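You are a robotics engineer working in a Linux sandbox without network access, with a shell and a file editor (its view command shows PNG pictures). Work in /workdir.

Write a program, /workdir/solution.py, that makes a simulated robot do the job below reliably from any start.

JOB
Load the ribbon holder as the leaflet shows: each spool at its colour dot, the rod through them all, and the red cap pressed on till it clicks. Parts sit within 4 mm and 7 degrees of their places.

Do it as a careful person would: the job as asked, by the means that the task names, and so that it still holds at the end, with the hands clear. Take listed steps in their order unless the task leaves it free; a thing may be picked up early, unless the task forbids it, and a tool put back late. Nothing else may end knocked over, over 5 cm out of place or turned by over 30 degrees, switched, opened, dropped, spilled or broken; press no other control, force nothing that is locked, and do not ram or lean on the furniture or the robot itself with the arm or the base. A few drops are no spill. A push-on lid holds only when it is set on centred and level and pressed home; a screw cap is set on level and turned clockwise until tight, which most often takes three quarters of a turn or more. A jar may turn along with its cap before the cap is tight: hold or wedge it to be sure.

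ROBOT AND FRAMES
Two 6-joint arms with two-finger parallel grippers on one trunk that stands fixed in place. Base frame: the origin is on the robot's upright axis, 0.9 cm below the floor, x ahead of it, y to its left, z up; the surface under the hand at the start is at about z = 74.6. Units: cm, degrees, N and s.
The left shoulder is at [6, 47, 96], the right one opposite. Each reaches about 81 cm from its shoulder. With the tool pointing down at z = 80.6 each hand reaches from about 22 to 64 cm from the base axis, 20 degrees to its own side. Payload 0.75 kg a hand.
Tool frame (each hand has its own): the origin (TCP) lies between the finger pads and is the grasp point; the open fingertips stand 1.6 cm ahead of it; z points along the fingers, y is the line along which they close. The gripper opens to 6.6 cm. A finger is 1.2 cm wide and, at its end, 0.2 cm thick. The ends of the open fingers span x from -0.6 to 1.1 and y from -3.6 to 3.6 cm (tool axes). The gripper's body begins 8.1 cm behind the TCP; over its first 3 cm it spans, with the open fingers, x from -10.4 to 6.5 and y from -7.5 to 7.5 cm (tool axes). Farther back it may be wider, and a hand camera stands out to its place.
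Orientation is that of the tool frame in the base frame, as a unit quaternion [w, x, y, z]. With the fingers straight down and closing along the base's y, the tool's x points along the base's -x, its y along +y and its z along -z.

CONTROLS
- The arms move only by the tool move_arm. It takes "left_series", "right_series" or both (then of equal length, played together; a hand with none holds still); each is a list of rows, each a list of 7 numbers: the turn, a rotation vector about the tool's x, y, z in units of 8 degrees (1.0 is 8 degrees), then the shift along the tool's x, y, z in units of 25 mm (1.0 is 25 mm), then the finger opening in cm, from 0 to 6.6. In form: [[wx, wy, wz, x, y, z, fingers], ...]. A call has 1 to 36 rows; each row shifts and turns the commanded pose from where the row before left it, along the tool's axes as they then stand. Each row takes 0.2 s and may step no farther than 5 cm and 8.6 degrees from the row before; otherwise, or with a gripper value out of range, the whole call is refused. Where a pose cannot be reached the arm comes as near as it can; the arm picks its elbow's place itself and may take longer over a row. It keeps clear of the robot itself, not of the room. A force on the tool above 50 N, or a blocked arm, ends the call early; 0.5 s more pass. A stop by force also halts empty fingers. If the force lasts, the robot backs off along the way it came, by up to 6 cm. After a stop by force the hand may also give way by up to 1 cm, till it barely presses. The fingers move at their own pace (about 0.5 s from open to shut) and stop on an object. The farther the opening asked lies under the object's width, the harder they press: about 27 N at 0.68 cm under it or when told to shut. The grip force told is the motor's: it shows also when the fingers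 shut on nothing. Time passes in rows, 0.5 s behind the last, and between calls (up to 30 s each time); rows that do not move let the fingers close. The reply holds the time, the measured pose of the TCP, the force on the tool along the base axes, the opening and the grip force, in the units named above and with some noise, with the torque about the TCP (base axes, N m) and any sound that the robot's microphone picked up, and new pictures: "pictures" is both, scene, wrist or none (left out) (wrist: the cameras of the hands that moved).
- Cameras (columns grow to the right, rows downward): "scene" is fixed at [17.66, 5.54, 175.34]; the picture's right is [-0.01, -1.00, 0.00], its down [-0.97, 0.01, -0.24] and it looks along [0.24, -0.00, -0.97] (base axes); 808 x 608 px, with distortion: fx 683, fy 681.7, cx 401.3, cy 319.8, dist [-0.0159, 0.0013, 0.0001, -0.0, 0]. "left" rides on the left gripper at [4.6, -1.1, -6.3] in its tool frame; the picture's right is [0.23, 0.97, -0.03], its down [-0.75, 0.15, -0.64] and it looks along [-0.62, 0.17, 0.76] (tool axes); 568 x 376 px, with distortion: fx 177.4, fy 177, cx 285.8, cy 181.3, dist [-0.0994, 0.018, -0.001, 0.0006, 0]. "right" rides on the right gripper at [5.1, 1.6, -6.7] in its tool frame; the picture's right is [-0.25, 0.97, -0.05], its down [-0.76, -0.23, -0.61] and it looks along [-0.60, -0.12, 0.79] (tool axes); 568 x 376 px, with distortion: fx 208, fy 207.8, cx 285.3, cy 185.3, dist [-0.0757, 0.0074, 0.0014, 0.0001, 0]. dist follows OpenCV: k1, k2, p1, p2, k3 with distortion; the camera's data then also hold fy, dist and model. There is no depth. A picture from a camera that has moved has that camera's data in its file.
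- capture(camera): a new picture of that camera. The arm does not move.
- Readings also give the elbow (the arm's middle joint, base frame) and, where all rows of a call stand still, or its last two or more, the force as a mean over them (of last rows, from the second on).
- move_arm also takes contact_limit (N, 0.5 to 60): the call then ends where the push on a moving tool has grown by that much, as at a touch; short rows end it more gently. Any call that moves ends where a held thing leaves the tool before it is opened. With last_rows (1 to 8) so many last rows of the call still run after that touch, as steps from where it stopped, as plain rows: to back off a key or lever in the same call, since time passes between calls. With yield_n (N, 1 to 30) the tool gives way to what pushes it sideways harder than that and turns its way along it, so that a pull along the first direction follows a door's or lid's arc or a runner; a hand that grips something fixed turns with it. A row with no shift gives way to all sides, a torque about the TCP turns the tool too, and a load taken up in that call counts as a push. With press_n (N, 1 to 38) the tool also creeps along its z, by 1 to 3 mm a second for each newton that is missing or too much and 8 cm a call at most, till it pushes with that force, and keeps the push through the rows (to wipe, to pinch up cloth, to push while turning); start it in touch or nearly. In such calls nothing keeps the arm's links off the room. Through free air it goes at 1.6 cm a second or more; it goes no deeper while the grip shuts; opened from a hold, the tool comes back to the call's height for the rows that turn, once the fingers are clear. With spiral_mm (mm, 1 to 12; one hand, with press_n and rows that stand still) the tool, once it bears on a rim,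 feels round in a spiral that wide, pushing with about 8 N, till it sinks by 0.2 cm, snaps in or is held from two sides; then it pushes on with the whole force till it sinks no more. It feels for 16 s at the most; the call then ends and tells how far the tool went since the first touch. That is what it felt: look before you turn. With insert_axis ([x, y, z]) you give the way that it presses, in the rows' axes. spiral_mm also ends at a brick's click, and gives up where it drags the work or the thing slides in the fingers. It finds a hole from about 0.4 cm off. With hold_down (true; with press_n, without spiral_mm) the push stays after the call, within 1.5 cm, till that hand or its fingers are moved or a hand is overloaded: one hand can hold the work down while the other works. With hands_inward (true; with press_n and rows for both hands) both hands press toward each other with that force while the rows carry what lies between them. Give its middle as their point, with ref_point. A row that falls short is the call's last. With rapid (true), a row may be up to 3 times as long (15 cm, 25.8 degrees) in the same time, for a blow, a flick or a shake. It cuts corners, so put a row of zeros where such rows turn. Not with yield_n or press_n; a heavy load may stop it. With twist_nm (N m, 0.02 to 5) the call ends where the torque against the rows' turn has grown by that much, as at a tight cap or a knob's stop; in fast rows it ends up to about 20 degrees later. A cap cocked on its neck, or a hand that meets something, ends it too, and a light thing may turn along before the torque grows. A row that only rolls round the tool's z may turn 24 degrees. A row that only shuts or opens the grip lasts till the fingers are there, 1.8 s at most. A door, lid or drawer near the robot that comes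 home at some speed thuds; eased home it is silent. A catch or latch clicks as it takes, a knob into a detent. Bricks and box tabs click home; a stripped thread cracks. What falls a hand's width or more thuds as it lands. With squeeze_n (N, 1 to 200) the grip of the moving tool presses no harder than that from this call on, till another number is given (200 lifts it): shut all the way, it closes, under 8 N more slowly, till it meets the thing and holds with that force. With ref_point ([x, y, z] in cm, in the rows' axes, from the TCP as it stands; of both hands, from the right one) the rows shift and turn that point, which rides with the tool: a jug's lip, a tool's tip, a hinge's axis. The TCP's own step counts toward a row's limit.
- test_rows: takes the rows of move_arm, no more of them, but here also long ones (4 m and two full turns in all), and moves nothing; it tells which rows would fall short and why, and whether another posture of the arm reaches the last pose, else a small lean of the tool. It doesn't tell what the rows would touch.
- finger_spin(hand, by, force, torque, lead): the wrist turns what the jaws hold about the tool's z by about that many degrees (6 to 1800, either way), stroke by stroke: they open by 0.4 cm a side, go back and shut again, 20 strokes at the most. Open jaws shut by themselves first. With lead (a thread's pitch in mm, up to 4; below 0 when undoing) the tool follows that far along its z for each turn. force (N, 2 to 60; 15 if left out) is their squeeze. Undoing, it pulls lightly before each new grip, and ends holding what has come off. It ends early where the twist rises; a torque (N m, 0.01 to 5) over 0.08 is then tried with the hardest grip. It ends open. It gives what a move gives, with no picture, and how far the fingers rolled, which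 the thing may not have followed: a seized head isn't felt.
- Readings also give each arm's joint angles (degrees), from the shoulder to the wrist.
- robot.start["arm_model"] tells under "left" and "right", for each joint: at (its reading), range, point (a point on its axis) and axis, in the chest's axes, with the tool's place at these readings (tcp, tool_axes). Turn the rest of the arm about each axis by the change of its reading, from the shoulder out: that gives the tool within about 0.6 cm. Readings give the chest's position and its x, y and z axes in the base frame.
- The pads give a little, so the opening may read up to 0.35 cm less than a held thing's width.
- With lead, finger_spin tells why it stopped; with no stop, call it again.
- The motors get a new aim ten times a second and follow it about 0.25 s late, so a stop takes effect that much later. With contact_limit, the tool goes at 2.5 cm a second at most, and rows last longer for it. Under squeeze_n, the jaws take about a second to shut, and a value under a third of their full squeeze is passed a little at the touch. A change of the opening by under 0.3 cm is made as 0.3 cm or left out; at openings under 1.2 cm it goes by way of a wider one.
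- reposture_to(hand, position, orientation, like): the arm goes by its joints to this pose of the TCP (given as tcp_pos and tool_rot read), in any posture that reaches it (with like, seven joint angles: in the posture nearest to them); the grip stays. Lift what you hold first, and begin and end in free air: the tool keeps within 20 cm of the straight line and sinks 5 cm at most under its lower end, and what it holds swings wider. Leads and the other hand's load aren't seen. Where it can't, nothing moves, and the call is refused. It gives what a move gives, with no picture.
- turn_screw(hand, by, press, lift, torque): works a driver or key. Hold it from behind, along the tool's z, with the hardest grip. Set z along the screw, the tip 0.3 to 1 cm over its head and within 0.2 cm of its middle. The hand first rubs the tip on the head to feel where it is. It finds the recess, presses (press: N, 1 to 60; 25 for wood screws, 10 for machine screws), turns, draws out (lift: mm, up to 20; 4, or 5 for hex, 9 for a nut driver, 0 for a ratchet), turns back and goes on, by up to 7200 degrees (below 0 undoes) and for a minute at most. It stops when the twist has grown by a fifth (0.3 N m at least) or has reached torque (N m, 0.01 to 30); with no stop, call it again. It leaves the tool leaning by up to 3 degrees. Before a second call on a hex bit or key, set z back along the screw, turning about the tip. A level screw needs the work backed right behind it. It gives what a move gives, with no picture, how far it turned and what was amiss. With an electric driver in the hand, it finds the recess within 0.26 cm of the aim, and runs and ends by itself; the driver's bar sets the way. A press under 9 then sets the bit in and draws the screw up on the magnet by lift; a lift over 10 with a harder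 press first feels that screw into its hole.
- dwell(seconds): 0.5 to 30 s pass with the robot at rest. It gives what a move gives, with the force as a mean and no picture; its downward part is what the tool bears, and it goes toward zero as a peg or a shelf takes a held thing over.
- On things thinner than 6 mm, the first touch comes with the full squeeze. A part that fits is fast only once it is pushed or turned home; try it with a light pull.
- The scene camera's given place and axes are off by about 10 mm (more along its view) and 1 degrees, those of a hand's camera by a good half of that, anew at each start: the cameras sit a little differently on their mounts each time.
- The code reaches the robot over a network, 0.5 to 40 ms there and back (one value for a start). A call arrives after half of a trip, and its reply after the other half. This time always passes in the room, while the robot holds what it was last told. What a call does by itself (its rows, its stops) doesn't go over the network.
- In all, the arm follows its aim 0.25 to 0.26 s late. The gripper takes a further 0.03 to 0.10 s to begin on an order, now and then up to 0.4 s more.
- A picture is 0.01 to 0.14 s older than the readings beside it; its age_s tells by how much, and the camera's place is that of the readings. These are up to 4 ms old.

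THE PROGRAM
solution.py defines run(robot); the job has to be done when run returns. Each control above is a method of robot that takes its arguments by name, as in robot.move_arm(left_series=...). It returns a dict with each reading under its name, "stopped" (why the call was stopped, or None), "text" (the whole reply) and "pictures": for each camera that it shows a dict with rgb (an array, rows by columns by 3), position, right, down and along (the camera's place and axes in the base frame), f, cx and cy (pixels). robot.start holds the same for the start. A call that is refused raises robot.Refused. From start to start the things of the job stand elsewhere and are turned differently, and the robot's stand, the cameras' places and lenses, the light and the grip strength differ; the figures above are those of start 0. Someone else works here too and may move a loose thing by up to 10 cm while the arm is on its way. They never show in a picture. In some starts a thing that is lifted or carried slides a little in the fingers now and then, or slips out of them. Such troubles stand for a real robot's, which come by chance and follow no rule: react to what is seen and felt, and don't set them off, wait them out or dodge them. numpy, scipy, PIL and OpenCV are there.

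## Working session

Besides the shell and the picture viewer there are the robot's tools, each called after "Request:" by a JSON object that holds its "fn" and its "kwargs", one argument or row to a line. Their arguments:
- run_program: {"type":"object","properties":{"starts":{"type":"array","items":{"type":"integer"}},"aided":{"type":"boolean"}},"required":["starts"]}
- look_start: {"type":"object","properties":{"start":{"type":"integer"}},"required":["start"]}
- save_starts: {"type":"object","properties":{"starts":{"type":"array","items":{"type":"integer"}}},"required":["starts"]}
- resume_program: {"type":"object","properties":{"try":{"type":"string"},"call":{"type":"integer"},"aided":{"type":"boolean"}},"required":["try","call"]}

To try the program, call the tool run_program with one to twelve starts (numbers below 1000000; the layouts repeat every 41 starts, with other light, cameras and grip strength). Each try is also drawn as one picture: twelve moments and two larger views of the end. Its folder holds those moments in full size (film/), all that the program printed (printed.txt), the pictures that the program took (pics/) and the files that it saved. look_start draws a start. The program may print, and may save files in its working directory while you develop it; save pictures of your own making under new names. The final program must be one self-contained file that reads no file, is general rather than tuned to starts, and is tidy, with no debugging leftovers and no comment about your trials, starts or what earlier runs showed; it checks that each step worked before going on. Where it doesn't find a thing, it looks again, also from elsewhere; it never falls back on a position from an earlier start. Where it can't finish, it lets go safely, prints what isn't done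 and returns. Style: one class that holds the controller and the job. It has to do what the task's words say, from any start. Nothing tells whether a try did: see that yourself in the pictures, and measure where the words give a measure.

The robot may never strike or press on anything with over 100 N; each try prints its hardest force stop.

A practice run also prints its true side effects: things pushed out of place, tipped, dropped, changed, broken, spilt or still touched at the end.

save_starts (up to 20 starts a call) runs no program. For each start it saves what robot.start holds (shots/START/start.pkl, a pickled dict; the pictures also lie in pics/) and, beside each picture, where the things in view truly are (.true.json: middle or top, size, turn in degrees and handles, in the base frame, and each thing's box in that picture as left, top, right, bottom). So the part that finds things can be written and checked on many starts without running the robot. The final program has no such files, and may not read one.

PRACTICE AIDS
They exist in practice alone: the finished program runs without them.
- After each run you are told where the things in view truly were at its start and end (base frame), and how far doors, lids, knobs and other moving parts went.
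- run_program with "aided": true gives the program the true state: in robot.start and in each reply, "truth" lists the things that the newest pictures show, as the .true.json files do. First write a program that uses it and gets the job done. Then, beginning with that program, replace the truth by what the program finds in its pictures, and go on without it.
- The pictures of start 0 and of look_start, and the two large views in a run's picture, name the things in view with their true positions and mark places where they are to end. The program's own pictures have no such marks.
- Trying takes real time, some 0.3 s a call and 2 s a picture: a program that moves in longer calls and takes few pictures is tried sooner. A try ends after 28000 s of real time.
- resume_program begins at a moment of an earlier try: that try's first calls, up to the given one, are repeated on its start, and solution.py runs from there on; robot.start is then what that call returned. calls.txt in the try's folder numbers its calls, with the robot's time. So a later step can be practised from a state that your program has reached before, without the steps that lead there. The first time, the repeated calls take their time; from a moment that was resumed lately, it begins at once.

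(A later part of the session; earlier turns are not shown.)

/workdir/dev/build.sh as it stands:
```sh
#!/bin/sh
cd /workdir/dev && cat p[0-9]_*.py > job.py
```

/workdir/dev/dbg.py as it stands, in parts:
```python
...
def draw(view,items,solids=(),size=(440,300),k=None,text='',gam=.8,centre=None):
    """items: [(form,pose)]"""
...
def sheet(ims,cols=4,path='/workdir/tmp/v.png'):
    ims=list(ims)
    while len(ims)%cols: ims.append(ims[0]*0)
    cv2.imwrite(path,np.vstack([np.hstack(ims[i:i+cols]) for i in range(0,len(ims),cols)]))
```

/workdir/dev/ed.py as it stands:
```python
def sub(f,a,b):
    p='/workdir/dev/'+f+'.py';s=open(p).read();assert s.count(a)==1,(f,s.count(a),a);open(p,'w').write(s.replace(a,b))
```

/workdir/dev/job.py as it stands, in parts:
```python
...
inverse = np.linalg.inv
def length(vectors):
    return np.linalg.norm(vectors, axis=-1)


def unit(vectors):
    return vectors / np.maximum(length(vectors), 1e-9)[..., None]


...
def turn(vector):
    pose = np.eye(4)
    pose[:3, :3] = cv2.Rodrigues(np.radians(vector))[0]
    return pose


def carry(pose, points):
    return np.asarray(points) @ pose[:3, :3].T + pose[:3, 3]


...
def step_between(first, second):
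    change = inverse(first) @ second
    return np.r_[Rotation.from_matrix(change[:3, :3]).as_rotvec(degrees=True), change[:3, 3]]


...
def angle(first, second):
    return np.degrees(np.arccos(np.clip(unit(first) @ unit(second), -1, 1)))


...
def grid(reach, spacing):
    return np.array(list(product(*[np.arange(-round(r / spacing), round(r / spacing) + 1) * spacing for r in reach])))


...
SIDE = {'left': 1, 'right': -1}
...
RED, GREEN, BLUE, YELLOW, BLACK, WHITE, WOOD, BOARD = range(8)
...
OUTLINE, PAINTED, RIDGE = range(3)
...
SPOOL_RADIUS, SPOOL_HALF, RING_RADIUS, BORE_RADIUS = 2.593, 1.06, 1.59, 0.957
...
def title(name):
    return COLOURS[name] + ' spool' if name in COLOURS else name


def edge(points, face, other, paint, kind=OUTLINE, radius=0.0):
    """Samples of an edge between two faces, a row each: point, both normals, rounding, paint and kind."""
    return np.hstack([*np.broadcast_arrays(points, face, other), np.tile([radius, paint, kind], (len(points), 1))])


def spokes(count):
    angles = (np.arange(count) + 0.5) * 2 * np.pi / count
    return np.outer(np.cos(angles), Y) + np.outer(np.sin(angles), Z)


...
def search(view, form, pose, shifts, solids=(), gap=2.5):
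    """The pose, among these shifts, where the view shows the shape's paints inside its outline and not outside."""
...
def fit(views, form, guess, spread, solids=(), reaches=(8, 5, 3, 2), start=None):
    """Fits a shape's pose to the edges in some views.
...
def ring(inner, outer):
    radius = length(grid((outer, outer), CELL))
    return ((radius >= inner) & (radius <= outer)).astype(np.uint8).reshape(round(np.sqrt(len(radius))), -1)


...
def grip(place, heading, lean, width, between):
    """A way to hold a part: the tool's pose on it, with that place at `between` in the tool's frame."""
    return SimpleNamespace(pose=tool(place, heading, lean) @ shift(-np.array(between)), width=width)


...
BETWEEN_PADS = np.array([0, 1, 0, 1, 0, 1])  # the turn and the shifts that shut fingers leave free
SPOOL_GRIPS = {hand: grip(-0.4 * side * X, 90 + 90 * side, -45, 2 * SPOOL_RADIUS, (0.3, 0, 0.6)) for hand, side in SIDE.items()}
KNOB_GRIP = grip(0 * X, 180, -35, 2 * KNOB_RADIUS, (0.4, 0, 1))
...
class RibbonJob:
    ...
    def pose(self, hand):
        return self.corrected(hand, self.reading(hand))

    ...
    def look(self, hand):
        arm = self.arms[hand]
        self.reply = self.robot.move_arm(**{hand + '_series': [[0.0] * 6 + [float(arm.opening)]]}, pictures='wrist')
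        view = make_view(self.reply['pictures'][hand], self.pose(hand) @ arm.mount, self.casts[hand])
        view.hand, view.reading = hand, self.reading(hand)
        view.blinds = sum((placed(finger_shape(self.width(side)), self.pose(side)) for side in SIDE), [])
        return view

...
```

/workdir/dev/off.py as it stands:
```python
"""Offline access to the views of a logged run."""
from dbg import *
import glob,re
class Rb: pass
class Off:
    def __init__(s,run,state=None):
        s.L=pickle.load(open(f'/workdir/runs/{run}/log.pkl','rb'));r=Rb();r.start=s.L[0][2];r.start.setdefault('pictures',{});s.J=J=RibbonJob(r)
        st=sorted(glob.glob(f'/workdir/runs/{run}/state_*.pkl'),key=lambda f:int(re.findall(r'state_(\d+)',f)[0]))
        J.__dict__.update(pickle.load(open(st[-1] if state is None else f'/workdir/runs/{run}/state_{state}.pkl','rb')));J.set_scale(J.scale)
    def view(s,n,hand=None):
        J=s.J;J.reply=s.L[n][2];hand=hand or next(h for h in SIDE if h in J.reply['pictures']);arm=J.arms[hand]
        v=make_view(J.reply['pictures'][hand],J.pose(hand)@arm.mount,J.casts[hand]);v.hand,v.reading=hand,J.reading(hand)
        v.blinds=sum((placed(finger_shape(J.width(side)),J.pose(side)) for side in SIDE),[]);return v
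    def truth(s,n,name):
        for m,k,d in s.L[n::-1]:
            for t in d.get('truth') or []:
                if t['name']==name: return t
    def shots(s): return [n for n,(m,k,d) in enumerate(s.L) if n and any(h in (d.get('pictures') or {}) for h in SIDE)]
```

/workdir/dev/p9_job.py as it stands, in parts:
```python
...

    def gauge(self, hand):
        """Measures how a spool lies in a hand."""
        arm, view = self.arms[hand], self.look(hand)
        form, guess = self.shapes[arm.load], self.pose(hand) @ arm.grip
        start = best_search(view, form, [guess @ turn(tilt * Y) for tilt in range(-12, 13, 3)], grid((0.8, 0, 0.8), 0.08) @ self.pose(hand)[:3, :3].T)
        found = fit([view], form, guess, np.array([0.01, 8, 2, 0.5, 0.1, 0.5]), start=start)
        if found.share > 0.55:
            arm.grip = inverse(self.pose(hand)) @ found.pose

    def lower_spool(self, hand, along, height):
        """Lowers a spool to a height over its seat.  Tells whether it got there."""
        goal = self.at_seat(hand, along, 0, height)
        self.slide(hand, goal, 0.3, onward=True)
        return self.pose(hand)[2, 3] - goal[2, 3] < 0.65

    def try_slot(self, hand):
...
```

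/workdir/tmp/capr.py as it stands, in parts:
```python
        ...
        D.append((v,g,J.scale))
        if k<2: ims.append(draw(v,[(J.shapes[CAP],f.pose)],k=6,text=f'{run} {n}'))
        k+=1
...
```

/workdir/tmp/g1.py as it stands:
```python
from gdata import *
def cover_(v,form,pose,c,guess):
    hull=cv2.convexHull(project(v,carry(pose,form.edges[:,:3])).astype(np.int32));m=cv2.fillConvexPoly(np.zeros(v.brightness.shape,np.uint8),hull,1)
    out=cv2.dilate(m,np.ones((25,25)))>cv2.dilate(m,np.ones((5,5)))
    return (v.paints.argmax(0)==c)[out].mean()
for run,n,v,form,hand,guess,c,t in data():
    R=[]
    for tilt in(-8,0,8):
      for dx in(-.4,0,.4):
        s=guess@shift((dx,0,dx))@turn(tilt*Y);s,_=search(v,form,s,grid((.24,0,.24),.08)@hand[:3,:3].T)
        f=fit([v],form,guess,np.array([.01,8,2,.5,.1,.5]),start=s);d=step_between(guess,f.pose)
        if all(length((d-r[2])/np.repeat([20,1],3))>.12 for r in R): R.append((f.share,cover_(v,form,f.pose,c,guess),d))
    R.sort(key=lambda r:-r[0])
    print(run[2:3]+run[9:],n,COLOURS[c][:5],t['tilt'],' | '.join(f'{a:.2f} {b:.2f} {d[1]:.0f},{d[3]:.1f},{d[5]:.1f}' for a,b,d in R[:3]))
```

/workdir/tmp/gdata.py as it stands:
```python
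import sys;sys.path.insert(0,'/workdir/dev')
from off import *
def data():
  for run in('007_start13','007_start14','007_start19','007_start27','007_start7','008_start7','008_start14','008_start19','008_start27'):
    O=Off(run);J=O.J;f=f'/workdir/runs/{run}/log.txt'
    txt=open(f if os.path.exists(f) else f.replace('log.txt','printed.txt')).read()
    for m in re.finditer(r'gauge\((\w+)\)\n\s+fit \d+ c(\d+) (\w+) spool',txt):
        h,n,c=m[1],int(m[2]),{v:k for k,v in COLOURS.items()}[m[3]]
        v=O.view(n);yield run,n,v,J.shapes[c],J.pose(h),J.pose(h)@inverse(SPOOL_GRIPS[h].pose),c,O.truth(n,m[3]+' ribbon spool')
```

```bash
cd /workdir && python3 - <<'EOF'
import sys;sys.path.insert(0,'dev')
from ed import sub
sub('p2_shapes','''    rings = [edge(SPOOL_HALF * face + abs(radius) * spokes(count), face, np.sign(radius) * spokes(count), WHITE, PAINTED)
             for face in (X, -X) for radius, count in ((RING_RADIUS, 36), (-BORE_RADIUS, 16))]
''','''    """A spool with the white rings on its faces; a ring's nearer half shows even at a grazing angle."""
    rings = []
    for face in (X, -X):
        rings.append(edge(SPOOL_HALF * face + RING_RADIUS * spokes(48), unit(face + 0.25 * spokes(48)), -spokes(48), colour, PAINTED))
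        rings.append(edge(SPOOL_HALF * face + BORE_RADIUS * spokes(16), face, -spokes(16), WHITE, PAINTED))
''')
EOF
sh dev/build.sh; cd tmp; sed -i 's/R.append((f.share,cover_(v,form,f.pose,c,guess),d))/R.append((f.count,f.share,d))/; s/{a:.2f} {b:.2f}/{a} {b:.2f}/; s/R\[:3\]/R[:2]/' g1.py; OMP_NUM_THREADS=1 python3 g1.py 2>&1
```

```text
713 54 green 89 57 0.70 0,-0.1,-0.0 | 46 0.64 -4,0.1,-0.1
713 87 black 90 59 0.73 0,0.0,-0.0 | 19 0.26 1,-0.8,-0.1
713 111 yello 90 70 0.93 -0,-0.1,-0.2 | 20 0.34 -1,0.7,-0.4
713 132 red 90 73 0.97 -0,-0.0,-0.0 | 28 0.47 -1,0.8,-0.0
713 164 red 89 69 0.93 0,-0.1,0.1 | 28 0.48 0,0.6,-0.3
713 209 blue 90 59 0.80 -1,-0.1,-0.1 | 50 0.69 1,-0.1,-0.1
714 68 blue 85 62 0.78 -4,-0.5,0.1 | 32 0.42 3,-0.4,-1.0
714 103 black 90 72 0.86 -0,0.1,0.2 | 33 0.47 -7,-0.1,-0.5
714 138 green 90 55 0.74 -1,-0.2,-0.1 | 34 0.51 5,-0.4,-0.2
714 186 green 90 59 0.74 -0,0.0,-1.2 | 28 0.48 6,-0.0,-0.7
714 228 red 91 78 0.94 -0,-0.0,-0.0 | 27 0.39 -9,-0.3,-0.6
714 252 yello 90 55 0.77 3,-0.2,-0.1 | 40 0.54 -0,-0.1,-0.0
714 277 yello 91 61 0.85 1,0.0,0.1 | 57 0.89 4,-0.1,0.1
714 302 yello 88 57 0.84 3,0.1,-0.1 | 49 0.64 -2,0.3,0.0
719 71 yello 90 86 0.90 -0,-0.1,0.0 | 50 0.61 5,-0.3,0.0
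719 102 green 90 80 0.92 -0,0.2,-0.1 | 24 0.34 14,-0.3,-0.4
719 151 green 92 69 0.82 1,-0.0,-0.1 | 42 0.53 -7,-0.1,-1.5
719 180 black 89 70 0.77 -0,0.0,-0.1
719 205 red 89 75 0.89 0,0.0,-0.0 | 57 0.77 -7,0.1,-1.8
719 229 blue 89 77 0.81 -0,-0.0,-0.1 | 48 0.59 5,-0.2,-0.1
727 56 yello 89 54 0.74 3,-0.2,-0.4 | 50 0.64 -1,0.0,-0.0
727 107 blue 90 51 0.71 3,-0.1,-0.3 | 51 0.66 0,0.1,-0.1
727 132 black 90 61 0.80 -0,-0.1,0.1 | 18 0.31 -1,-0.8,-0.4
727 157 red 89 62 0.78 0,0.0,0.0 | 34 0.46 2,-0.1,-0.1
727 249 green 89 56 0.76 0,-0.0,0.0 | 45 0.66 -4,0.1,-0.1
727 292 green 90 52 0.68 0,0.0,0.1 | 43 0.57 1,0.0,-0.4
77 73 blue 90 59 0.73 -0,0.1,-0.0 | 52 0.71 6,-0.4,-0.4
77 97 black 90 74 0.88 0,0.0,-0.1 | 29 0.41 -9,-0.3,-0.7
77 121 green 90 61 0.74 0,-0.1,0.1 | 54 0.75 7,-0.6,-0.4
77 145 red 90 84 1.00 0,-0.2,-0.0 | 52 0.65 -4,-0.0,-0.0
87 72 red 90 87 1.00 0,-0.1,0.0 | 33 0.47 -8,-0.3,-0.7
87 111 yello 90 58 0.72 0,0.1,0.0 | 47 0.66 8,-0.2,-0.0
87 140 yello 85 48 0.61 1,0.1,0.0 | 41 0.58 8,-0.1,0.0
87 187 yello 90 55 0.72 5,-0.3,-0.4 | 55 0.67 0,0.1,-0.0
87 230 blue 89 59 0.72 -0,0.1,-0.1 | 43 0.59 6,-0.3,-0.4
87 249 blue 84 59 0.71 -1,0.1,-0.1 | 38 0.52 6,-0.3,-0.4
87 275 black 90 72 0.83 0,-0.1,-0.1 | 29 0.41 -13,0.2,0.1
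87 310 black 89 72 0.86 -0,0.1,0.1 | 31 0.45 -9,-0.2,-0.5
814 66 red 90 83 0.94 0,0.1,0.1 | 46 0.57 -4,0.3,0.1
814 93 yello 90 52 0.75 4,-0.2,-0.2 | 51 0.68 2,-0.1,-0.1
814 134 blue 90 46 0.64 0,-0.1,0.0 | 46 0.70 5,-0.3,-0.1
814 172 green 91 49 0.69 3,-0.2,-0.2 | 49 0.64 0,0.0,-0.1
819 71 red 90 73 0.88 0,-0.1,-0.0 | 40 0.67 -7,-0.1,-1.5
819 99 red 90 72 0.88 0,-0.1,-0.0 | 54 0.69 -3,0.0,-0.1
819 137 blue 89 68 0.78 -0,0.3,0.0 | 27 0.38 13,-0.1,-0.0
819 158 blue 90 67 0.77 -0,0.3,0.0 | 26 0.36 13,-0.1,-0.0
819 191 yello 89 84 0.88 -1,-0.0,-0.0 | 50 0.62 5,-0.2,-0.0
819 219 green 90 88 0.95 -0,0.1,-0.2 | 32 0.41 10,-0.3,-0.4
819 245 black 89 70 0.77 -0,-0.0,-0.0 | 41 0.49 2,-0.1,-0.1
827 56 red 89 61 0.77 -0,0.1,0.1
827 86 green 89 52 0.68 0,-0.0,0.0 | 40 0.58 -3,0.1,-0.1
827 122 yello 89 50 0.64 0,-0.1,-0.0 | 18 0.24 -1,0.7,-0.4
827 166 blue 90 51 0.70 3,-0.2,-0.3 | 48 0.62 0,0.1,-0.0
827 197 black 90 58 0.78 -0,-0.1,0.2 | 35 0.52 -2,-0.2,0.1
```

```bash
cd /workdir/tmp && cat > g2.py <<'EOF'
from gdata import *
ims=[]
for run,n,v,form,hand,guess,c,t in data():
    e=form.edges;near=e[:,0]*carry(inverse(guess),v.pose[:3,3])[0]>0
    form=SimpleNamespace(edges=e[~(near&(e[:,11]==OUTLINE)&(abs(e[:,1])<1.8))],solids=form.solids)
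    R=[]
    for tilt in(0,-5,5,-10,10):
        s=guess@turn(tilt*Y);s,_=search(v,form,s,grid((.9,0,.9),.06)@hand[:3,:3].T,gap=1.5)
        f=fit([v],form,guess,np.array([.01,3,2,.5,.1,.5]),reaches=(4,3,2),start=s);d=step_between(guess,f.pose)
        if all(length((d-r[2])/np.repeat([20,1],3))>.12 for r in R): R.append((f.count,f.share,d,f.pose))
    R.sort(key=lambda r:-r[0])
    print(run[2:3]+run[9:],n,COLOURS[c][:5],t['tilt'],' | '.join(f'{a} {b:.2f} {d[1]:.0f},{d[3]:.2f},{d[5]:.1f}' for a,b,d,_ in R[:2]))
    if R[0][1]<.8 or abs(R[0][2][1])>1.5: ims.append(draw(v,[(form,R[0][3])],text=f'{run} {n}'))
sheet(ims[:12])
EOF
rm -f v.png; OMP_NUM_THREADS=1 python3 g2.py 2>&1
```

```text
713 54 green 89 56 0.89 0,-0.06,-0.0
713 87 black 90 47 0.75 0,0.01,-0.0
713 111 yello 90 54 0.93 -0,-0.06,-0.2
713 132 red 90 55 0.95 -0,-0.05,-0.0
713 164 red 89 52 0.93 0,-0.11,0.0
713 209 blue 90 53 0.93 -1,-0.08,-0.1
714 68 blue 85 59 0.95 -4,-0.51,0.1 | 17 0.44 0,1.17,-0.2
714 103 black 90 56 0.84 -0,0.08,0.2
714 138 green 90 49 0.88 -1,-0.19,-0.1
714 186 green 90 56 0.90 -0,0.03,-1.2
714 228 red 91 62 0.95 -0,-0.02,-0.0 | 23 0.37 -2,-0.01,-0.3
714 252 yello 90 43 0.81 3,-0.24,-0.1 | 38 0.69 -0,-0.06,-0.0
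714 277 yello 91 49 0.92 0,0.02,0.1
714 302 yello 88 43 0.73 -2,0.29,0.0 | 43 0.80 1,0.15,-0.0
719 71 yello 90 77 0.99 -0,-0.12,0.0
719 102 green 90 69 1.00 -0,0.15,-0.1
719 151 green 92 65 0.98 1,-0.04,-0.1
719 180 black 89 52 0.71 -0,0.04,-0.1 | 37 0.55 5,-0.06,-1.5
719 205 red 89 66 1.00 0,0.03,0.0
719 229 blue 89 73 0.95 -0,-0.03,-0.1
727 56 yello 89 47 0.80 -1,0.03,-0.0 | 44 0.79 2,-0.23,-0.4
727 107 blue 90 50 0.85 -0,0.09,-0.1
727 132 black 90 43 0.74 -0,-0.08,0.1 | 32 0.55 2,-0.29,0.4
727 157 red 89 49 0.80 -0,0.02,0.0
727 249 green 89 51 0.91 0,-0.01,0.0 | 26 0.55 -4,-0.09,-0.0
727 292 green 90 44 0.75 0,0.02,0.1 | 30 0.52 2,0.02,-0.3
77 73 blue 90 58 0.92 -0,0.06,-0.0 | 38 0.67 3,-0.29,-0.4
77 97 black 90 57 0.86 -0,0.01,-0.1 | 16 0.30 -10,-0.16,-0.8
77 121 green 90 57 0.89 0,-0.08,0.1 | 41 0.64 -3,-0.26,-0.4
77 145 red 90 66 1.00 0,-0.15,-0.0 | 28 0.47 -7,-0.16,-1.2
87 72 red 90 69 1.00 0,-0.06,0.0 | 37 0.60 -7,-0.07,-1.2
87 111 yello 90 57 0.92 0,0.09,0.0 | 44 0.76 4,-0.26,-0.3
87 140 yello 85 51 0.84 0,0.09,0.0 | 45 0.78 4,-0.25,-0.3
87 187 yello 90 55 0.86 0,0.12,-0.0
87 230 blue 89 58 0.91 -0,0.06,-0.1 | 40 0.66 3,-0.29,-0.5
87 249 blue 84 58 0.89 -1,0.07,-0.1 | 40 0.67 3,-0.31,-0.5
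87 275 black 90 58 0.84 0,-0.13,-0.1
87 310 black 89 57 0.86 -0,0.11,0.1 | 28 0.45 -2,-0.43,-0.5
814 66 red 90 61 0.88 0,0.12,0.1 | 29 0.50 -9,0.02,-0.6
814 93 yello 90 42 0.71 0,0.06,0.0 | 39 0.67 -1,0.02,-0.1
814 134 blue 90 46 0.85 0,-0.11,0.0 | 38 0.73 3,-0.31,-0.2
814 172 green 91 47 0.81 0,0.02,-0.1
819 71 red 90 66 1.00 0,-0.10,-0.0
819 99 red 90 65 1.00 1,-0.10,-0.0
819 137 blue 89 66 0.96 -0,0.29,0.0
819 158 blue 90 63 0.93 -0,0.29,0.0
819 191 yello 89 77 0.99 -1,-0.05,-0.0
819 219 green 90 74 1.00 -0,0.05,-0.2
819 245 black 89 52 0.71 -0,-0.03,-0.0 | 36 0.55 5,-0.14,-1.4
827 56 red 89 50 0.82 -0,0.07,0.1
827 86 green 89 52 0.90 0,-0.05,0.0
827 122 yello 89 48 0.80 0,-0.09,-0.0
827 166 blue 90 48 0.79 0,0.05,-0.0
827 197 black 90 40 0.70 -0,-0.13,0.2 | 34 0.59 2,-0.36,0.5
```

View /workdir/tmp/v.png

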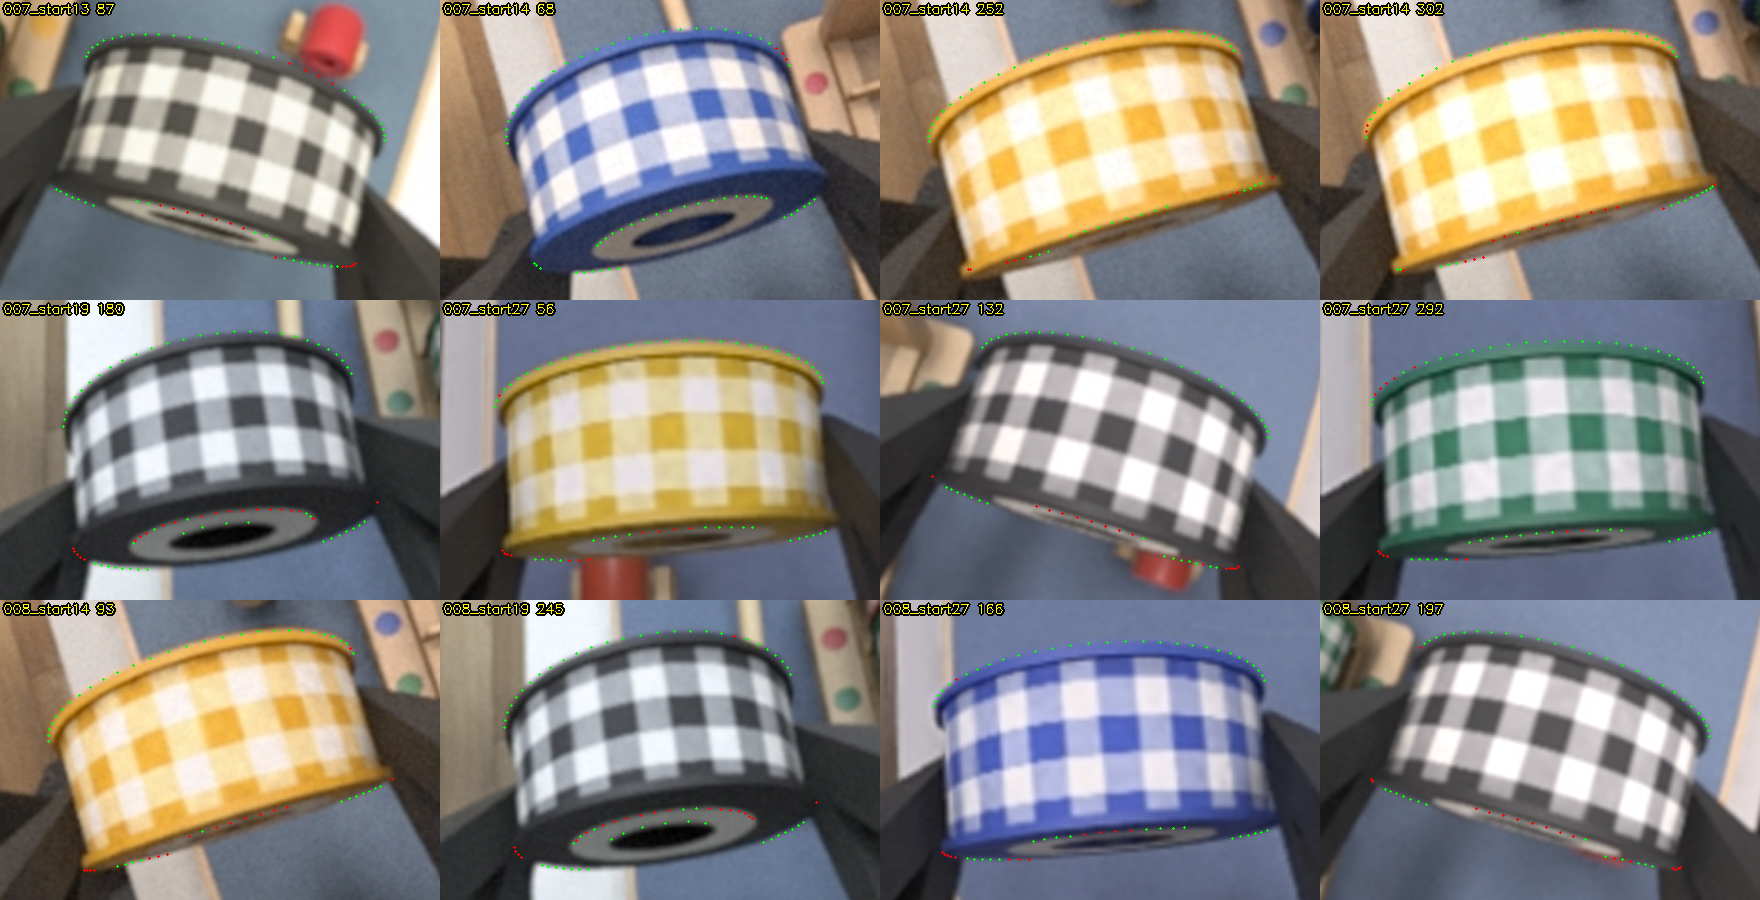

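```bash
cd /workdir && python3 - <<'EOF'
import sys;sys.path.insert(0,'dev')
from ed import sub
sub('p2_shapes','''        rings.append(edge(SPOOL_HALF * face + BORE_RADIUS''','''        rings.append(edge(SPOOL_HALF * face + RING_RADIUS * spokes(24), face, spokes(24), WHITE, PAINTED))
        rings.append(edge(SPOOL_HALF * face + BORE_RADIUS''')
s=open('dev/p9_job.py').read()
a=s.index('    def gauge(');b=s.index('    def lower_spool')
s=s[:a]+'''    def gauge(self, hand):
        """Measures how a spool lies in a hand.  The middle of the rim under the camera is left out: it looks like the ring."""
        arm, view = self.arms[hand], self.look(hand)
        spool, guess = self.shapes[arm.load], self.pose(hand) @ arm.grip
        unclear = (spool.edges[:, 0] * SIDE[hand] < 0) & (abs(spool.edges[:, 1]) < 1.8) & (spool.edges[:, -1] == OUTLINE)
        form = SimpleNamespace(edges=spool.edges[~unclear], solids=spool.solids)
        shifts = grid((0.9, 0, 0.9), 0.06) @ self.pose(hand)[:3, :3].T
        starts = [search(view, form, guess @ turn(tilt * Y), shifts, gap=1.5)[0] for tilt in (0, -5, 5, -10, 10, -16, 16)]
        fits = [fit([view], form, start, np.array([0.01, 3, 2, 0.5, 0.1, 0.5]), reaches=(4, 3, 2)) for start in starts]
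        found = max(fits, key=lambda found: found.count - 4 * np.sqrt(abs(step_between(guess, found.pose)[1])))
        if found.share < 0.5:
            raise RuntimeError(f'the {title(arm.load)} lies askew in the hand')
        arm.grip = inverse(self.pose(hand)) @ found.pose

'''+s[b:]
open('dev/p9_job.py','w').write(s)
sub('p5_ctrl','grip(-0.4 * side * X, 90 + 90','grip(-0.55 * side * X, 90 + 90')
EOF
sh dev/build.sh; sed -n '486,512p;535,556p' runs/008_start14/log.txt | cut -c1-185; sed -n '/fit_cap/,$p' runs/008_start27/log.txt | cut -c1-185 | head -75
```

```text
        [237] slide(left,[45.37  6.82 81.78]) ..238 miss [ 0.05 -0.26  0.05] [0.11 0.94 0.04] F [11.4, -8.8, -0.2]
      push_rod -> True
      [238] release(left)
        [238] open_to(left,3.63,0.31) -> 3.6
      ~[240] ribbon rod [45.6, -2.4, 81.5] -> [45.5, -1.8, 81.5] yaw 1.0 tilt 90
        [239] slide(left,[45.39  8.07 86.34]) ..240 miss [-1.12  0.32 -0.47] [-1.82 -0.21  0.45] F [8.4, -5.7, -4.7]
      [240] release(right)
        [240] open_to(right,4.60,0.31) -> 4.61
        [241] slide(right,[ 45.5  -12.41  85.65]) ..242 miss [-0.22 -0.19 -0.38] [ 0.82 -0.85 -0.23] F [8.2, 5.9, -3.7]
    [242] missing()
      [242] find(holder)
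        [242] look_at(right,[45.62 -2.39 79.74],20)
          [242] travel(right,[46.71 -7.31 91.67]) ..244 miss [-0.17 -0.3  -0.42] [ 0.22 -1.29 -0.13] F [-9.6, -8.3, -0.6]
          fit 87 c245 holder 138 0.87 at [45.49 -2.43 77.42] ax -89.8/0.1 d [ 0.04 -0.    0.92  0.04 -0.13 -0.  ] err [-0.01  0.17  0.  ] true yaw -89.0 tilt 0
      find -> .
        fit 88 c245 rod 13 1.00 at [45.41  6.21 81.41] ax -89.6/-0.0 d [-0.    0.06  0.24 -0.52 -0.05 -0.05] err [-0.03  0.13 -0.09] true yaw 1.0 tilt 90
    missing -> ['rod', 'cap']
    [245] insert_rod()
      [245] find(rod)
        [245] look_at(right,[45.49 -2.19 79.74],20)
          [245] travel(right,[46.57 -7.11 91.67]) ..246 miss [0.35 0.15 0.09] [-0.55  0.18  0.15] F [-5.9, -3.4, 1.4]
          fit 89 c247 rod 44 1.00 at [45.43  6.25 81.49] ax -89.8/-0.3 d [-0.    0.36  0.05 -0.56 -0.03  0.03] err [-0.04  0.17 -0.05] true yaw 1.0 tilt 90
      find -> .
      [247] fetch(rod,['left'],.)
        [247] pick(left,rod,.,[45.43  7.15 82.08])
          [247] travel(left,[45.41 10.56 87.02]) ..249 miss [-0.9   0.   -0.18] [-1.21  0.9   0.67] F [2.5, -1.0, 2.8]
            fit 90 c250 rod 27 1.00 at [45.3   6.41 81.72] ax -90.9/-0.3 d [ 0.    0.01 -1.11 -0.16 -0.13  0.23] err [-0.32  0.33  0.17] true yaw 1.0 tilt 90
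        [264] open_to(right,4.60,0.31) -> 4.61
        [265] slide(right,[ 45.52 -12.45  85.65]) ..266 miss [-0.05 -0.38 -0.27] [ 0.64 -0.89 -0.22] F [7.7, 4.6, -3.8]
    [266] missing()
      [266] find(holder)
        [266] look_at(right,[45.49 -2.43 79.74],20)
          [266] travel(right,[46.57 -7.35 91.67]) ..268 miss [ 0.09 -0.5  -0.23] [ 0.04 -1.39  0.23] F [-9.0, -8.2, -0.6]
          fit 92 c269 holder 93 0.93 at [45.69 -2.73 77.41] ax -90.2/0.1 d [ 0.15  0.   -0.43  0.29  0.2  -0.02] err [-0.01  0.17 -0.01] true yaw -89.0 tilt 0
      find -> .
        fit 93 c269 rod 17 0.94 at [45.67  5.37 81.46] ax -89.9/0.1 d [ 0.   -0.01  0.29  0.03 -0.04  0.02] err [-0.02  0.19 -0.13] true yaw 1.0 tilt 90
    missing -> ['rod', 'cap']
    [269] insert_rod()
      [269] find(rod)
        [269] look_at(right,[45.68 -2.48 79.74],20)
          [269] travel(right,[46.77 -7.4  91.67]) ..270 miss [ 0.06 -0.11 -0.05] [-0.03 -0.1  -0.63] F [-11.1, -6.8, -0.8]
          fit 94 c271 rod 35 1.00 at [45.68  5.35 81.48] ax -90.0/-0.2 d [-0.    0.23  0.19  0.05 -0.03  0.03] err [-0.02  0.17 -0.15] true yaw 1.0 tilt 90
      find -> .
      [271] fetch(rod,['left'],.)
        [271] pick(left,rod,.,[45.68  6.25 82.07])
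          [271] travel(left,[45.68  9.67 87.  ]) ..273 miss [-0.47 -0.18 -0.56] [0.26 0.93 0.18] F [0.8, -1.0, 3.2]
            fit 95 c274 rod 19 1.00 at [45.56  5.52 81.63] ax -89.5/-0.1 d [-0.   -0.06  0.54 -0.17 -0.12  0.15] err [-0.07  0.34  0.01] true yaw 1.0 tilt 90
RAISED the rod is not where it was in pick
Trouble: the rod is not where it was.
    [256] fit_cap()
      [256] find_cap()
        [256] find(cap)
          [256] look_at(right,[33.92 -0.02 78.34],20)
            [256] travel(right,[35.5  -4.99 88.85]) ..258 miss [-0.19  0.01  0.07] [ 0.33 -0.13  0.14] F [-6.6, -7.9, -0.3]
            fit 90 c259 cap 24 0.38 at [33.89 -0.   77.76] ax -94.2/0.3 d [-0.   -0.1  -1.88 -0.02 -0.03 -0.04] err [ 0.59 -0.3   0.16] true yaw -5.0 tilt 90
            fit 91 c259 cap 13 0.20 at [33.93  0.18 77.91] ax -92.1/87.1 d [-0.   -0.1  -2.85  0.17  0.36 -0.55] err [ 0.63 -0.12  0.31] true yaw -5.0 tilt 90
          [261] look_at(right,[31.5  -0.63 78.34],22)
            [261] travel(right,[33.39 -5.95 90.82]) ..262 miss [-0.06 -0.07  0.06] [-0.13 -0.2   0.17] F [-5.8, -7.0, -0.6]
            fit 92 c263 cap 24 0.38 at [33.9  -0.01 77.79] ax -94.2/0.3 d [-0.   -0.07 -1.9  -0.01 -0.03 -0.02] err [ 0.6  -0.31  0.19] true yaw -5.0 tilt 90
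            fit 93 c263 cap 24 0.38 at [33.89  0.02 77.7 ] ax -93.0/0.0 d [-0.   -0.05 -3.04  0.11  0.14 -0.05] err [ 0.59 -0.28  0.1 ] true yaw -5.0 tilt 90
          [263] look_at(right,[87.33 -3.47 78.34],22)
          [263] look_at(left,[87.33 -3.47 78.34],22)
          [263] look_at(left,[37.84  7.66 78.34],28)
            [263] travel(left,[39.18 13.98 98.09]) ..265 miss [ 0.   -0.14  0.07] [ 0.4   0.83 -0.42] F [-7.5, 6.1, -1.5]
            fit 94 c266 cap 50 0.78 at [33.93  0.18 78.09] ax -92.6/0.1 d [-0.    0.08 -0.3  -0.2   0.    0.29] err [ 0.63 -0.12  0.49] true yaw -5.0 tilt 90
        find -> .
        [266] look_at(left,[33.93  0.18 77.74],16,90,-58)
          [266] travel(left,[34.38  7.64 82.76]) ..267 miss [-0.01 -0.29  0.43] [-0.24  0.68  0.49] F [-5.8, 4.4, 3.6]
        [268] look_at(left,[33.93  0.18 77.74],16,-30,25)
          [268] travel(left,[30.19  1.82 85.76]) ..269 miss [ 0.39  0.15 -0.3 ] [-0.58 -0.44  0.6 ] F [1.9, -1.9, 4.2]
        [270] look_at(right,[33.93  0.18 77.74],16,30,25)
          [270] travel(right,[30.92 -0.47 85.01]) ..272 miss [ 0.24 -0.01  0.08] [-0.13 -0.77 -1.06] F [0.4, 2.1, 3.9]
        [273] look_at(right,[33.93  0.18 77.74],16,-90,-58)
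          [273] travel(right,[34.88 -6.68 81.54]) ..274 miss [0.09 0.21 0.47] [0.33 1.16 0.71] F [-4.6, -4.3, 4.8]
          fit 95 c275 cap 35 0.55 at [33.67  0.66 78.21] ax -93.2/-0.1 d [-0.    0.05 -3.17 -0.38  0.14  0.46] err [0.37 0.36 0.61] true yaw -5.0 tilt 90
          fit 96 c275 cap 50 0.77 at [33.43  0.12 77.91] ax -94.8/-0.3 d [ 0.    0.31 -4.81 -0.14 -0.2   0.17] err [ 0.13 -0.18  0.31] true yaw -5.0 tilt 90
          fit 97 c275 cap 46 0.73 at [33.58 -0.17 77.75] ax -94.7/0.0 d [-0.   -0.03 -4.69  0.04 -0.05  0.01] err [ 0.28 -0.47  0.15] true yaw -5.0 tilt 90
          fit 98 c275 cap 34 0.54 at [34.18 -0.41 77.92] ax -91.0/-0.0 d [-0.    0.02 -1.03  0.18  0.05  0.18] err [ 0.88 -0.71  0.32] true yaw -5.0 tilt 90
      [275] lay_ready(cap,['right'],.,.)
        [275] relocate(cap,.,.,.)
          [275] pick(left,cap,.,[33.79 -0.18 78.55])
            [275] travel(left,[32.75 -0.09 84.46]) ..277 miss [-0.06 -0.23  0.14] [ 0.12 -0.11  0.39] F [1.7, -2.8, 3.0]
              fit 99 c278 cap 51 0.80 at [33.57  0.03 77.91] ax -96.6/-0.1 d [-0.   -0.21 -1.85 -0.2   0.    0.16] err [ 0.27 -0.27  0.31] true yaw -5.0 tilt 90
            [278] slide(left,[33.01  0.09 83.14]) ..279 miss [0.11 0.18 0.02] [-0.1  -0.01  0.19] F [0.5, -2.0, 2.7]
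            [279] settle(left,[33.27  0.06 81.66],[-0.26  0.03  1.48],0.15) ..280 miss [-0.05  0.09  0.08] [ 0.12  0.12 -0.15] F [0.8, -1.7, 4.2]
              fit 100 c281 cap 53 0.83 at [33.55  0.02 77.91] ax -97.6/0.3 d [-0.   -0.54 -0.96  0.01 -0.02  0.  ] err [ 0.25 -0.28  0.31] true yaw -5.0 tilt 90
            [281] slide(left,[33.76 -0.   78.71],0.50) ..282 miss [-0.07  0.19 -0.28] [-0.21  0.81 -0.05] F [-4.1, 3.9, 2.6]
            [282] open_to(left,0.83,0.40) -> 2.02
          [283] put_down(left,[37.38  0.19 78.2 ])
      ~[284] rod end cap [33.4, 0.5, 77.6] -> [33.3, 0.6, 80.7] yaw -4.0 tilt 90
            [283] slide(left,[33.76 -0.   81.71]) ..284 miss [-0.16  0.35 -0.39] [-0.62  1.12 -0.66] F [-0.6, 1.8, -6.1]
      ~[285] rod end cap [33.3, 0.6, 80.7] -> [37.2, 0.6, 79.4] yaw 1.0 tilt 90
            [284] travel(left,[37.38  0.19 80.2 ]) ..285 miss [ 0.09  0.07 -0.18] [-0.11  0.19  0.06] F [0.8, -2.5, 2.8]
      ~[286] rod end cap [37.2, 0.6, 79.4] -> [37.2, 0.6, 77.5] yaw 3.0 tilt 90
            [285] slide(left,[37.38  0.19 77.95],0.40) ..286 miss [0.17 0.06 0.13] [-0.33 -0.01 -0.22] F [-0.6, 0.6, 3.0]
            [286] release(left)
      ~[287] rod end cap [37.2, 0.6, 77.5] -> [37.1, 0.7, 77.0] yaw 2.0 tilt 90
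              [286] open_to(left,3.62,0.31) -> 3.63
              [287] slide(left,[37.03  0.19 82.92]) ..288 miss [-0.42 -0.19  0.06] [-0.15  0.96 -0.14] F [3.4, -7.3, -4.2]
      [288] fetch(cap,['right'],.)
        [288] pick(right,cap,.,[37.42 -0.65 78.38])
          [288] travel(right,[37.43 -4.11 83.28]) ..290 miss [-0.1   0.25 -0.11] [-0.29  0.29 -0.49] F [2.1, 0.5, 3.1]
            fit 101 c291 cap 51 0.80 at [37.74  0.2  77.44] ax -88.1/-0.4 d [-0.    0.15  1.62  0.06  0.32 -0.36] err [ 0.64 -0.5   0.44] true yaw 2.0 tilt 90
          [291] slide(right,[37.85 -3.31 81.69]) ..292 miss [-0.51  0.24 -0.2 ] [ 1.19  0.15 -0.19] F [-7.6, -5.9, 3.4]
          [292] settle(right,[37.82 -2.44 80.46],[ 0.03 -0.87  1.22],0.15) ..293 miss [-0.01  0.07  0.01] [0.24 0.16 0.39] F [-6.3, -7.1, 4.4]
            fit 102 c294 cap 47 0.73 at [37.78  0.26 77.31] ax -88.6/-0.4 d [-0.   -0.05 -0.5  -0.05  0.04 -0.13] err [ 0.68 -0.44  0.31] true yaw 2.0 tilt 90
          [294] slide(right,[37.8  -0.65 77.9 ],0.50) ..295 miss [ 0.22  0.02 -0.  ] [-0.3  -0.14  0.29] F [-5.1, -8.7, 2.8]
          [295] open_to(right,0.84,0.40) -> 1.9
      fetch -> right
      [296] line_up(right,left,1.40)
      ~[297] rod end cap [37.0, 0.7, 77.0] -> [36.8, 0.4, 79.7] yaw 1.0 tilt 89
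        [296] slide(right,[37.8  -0.65 80.9 ]) ..297 miss [-0.36 -0.   -0.37] [ 0.73 -0.7  -0.67] F [2.1, 2.7, -6.2]
      ~[298] rod end cap [36.8, 0.4, 79.7] -> [44.6, -12.2, 79.5] yaw -8.0 tilt 89
        [297] travel(right,[ 44.77 -13.1   80.5 ]) ..298 miss [ 0.17 -0.26 -0.03] [ 0.08 -0.22  0.33] F [-0.7, 0.0, 2.1]
      ~[299] rod end cap [44.6, -12.2, 79.5] -> [44.3, -10.2, 79.4] yaw -7.0 tilt 89
        [298] settle(right,[ 44.88 -11.6   80.49],[-0.08 -1.    0.01],0.12) ..300 miss [ 0.02 -0.04 -0.04] [-0.15 -0.1  -0.26] F [-7.4, -6.0, 2.8]
        [300] sight(right,left)
          [300] look_at(left,[45.3  -6.39 79.9 ],19,-45,30)
            [300] travel(left,[39.84 -1.88 89.46]) ..301 miss [-0.18 -0.1  -0.03] [-0.05  0.04  0.35] F [-6.1, 10.6, -0.3]
            fit 103 c302 holder 130 0.69 at [45.82  1.74 76.24] ax -94.8/-0.2 d [-0.25  0.55 -0.25 -0.15 -0.13  0.16] err [ 0.42 -0.26  0.21] true yaw -94.0 tilt 0
          [302] look_at(left,[45.16 -6.27 79.98],19,90,-45)
            [302] travel(left,[45.82  1.15 89.26]) ..303 miss [-0.12 -0.24  0.47] [-0.51  0.85 -1.  ] F [-4.6, 2.3, 1.5]
            fit 104 c304 holder 159 0.95 at [45.91  1.59 76.05] ax -94.4/0.1 d [ 0.25 -0.29  0.32  0.14  0.1  -0.19] err [ 0.51 -0.41  0.02] true yaw -94.0 tilt 0
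          fit 105 c304 cap 68 0.74 at [ 44.97 -10.84  79.51] ax -93.5/0.8 d [ 0.   -0.35  0.89 -0.12 -0.08 -0.43] err [ 0.37 -0.44 -0.09] true yaw -7.0 tilt 89
```

```bash
cd /workdir && ls dev tmp runs && wc -l dev/p*.py
```

```text
dev:
__pycache__
build.sh
dbg.py
ed.py
ex.py
fake.py
job.py
kin.py
off.py
p1_geom.py
p2_shapes.py
p3_vision.py
p4_spot.py
p5_ctrl.py
p6_look.py
p7_calib.py
p8_grip.py
p9_job.py
vis0.py
wrap.py

runs:
003_start22
004_start13
004_start22
004_start27
005_start13
005_start22
006_start0
006_start13
007_start0
007_start13
007_start14
007_start19
007_start27
007_start7
008_start0
008_start13
008_start14
008_start19
008_start27
008_start7

tmp:
D.pkl
ba.py
cal.py
cal2.py
cal3.py
capr.py
dims.py
dims2.py
e1.py
err.py
fing.py
g1.py
g2.py
gdata.py
hold.png
lagv.py
lay.py
leaf.png
m0.png
m1.png
m2.png
m3.png
m4.png
md.py
mm.py
mont.py
mp.py
o0.txt
o1.txt
old_job.py
plan.py
plan2.py
rodr.py
seated.py
stiff.py
t.py
t2.py
tab.py
v.png
v2.png
z.py
  127 dev/p1_geom.py
  121 dev/p2_shapes.py
  188 dev/p3_vision.py
   95 dev/p4_spot.py
  177 dev/p5_ctrl.py
  111 dev/p6_look.py
  125 dev/p7_calib.py
  102 dev/p8_grip.py
  271 dev/p9_job.py
 1317 total
```

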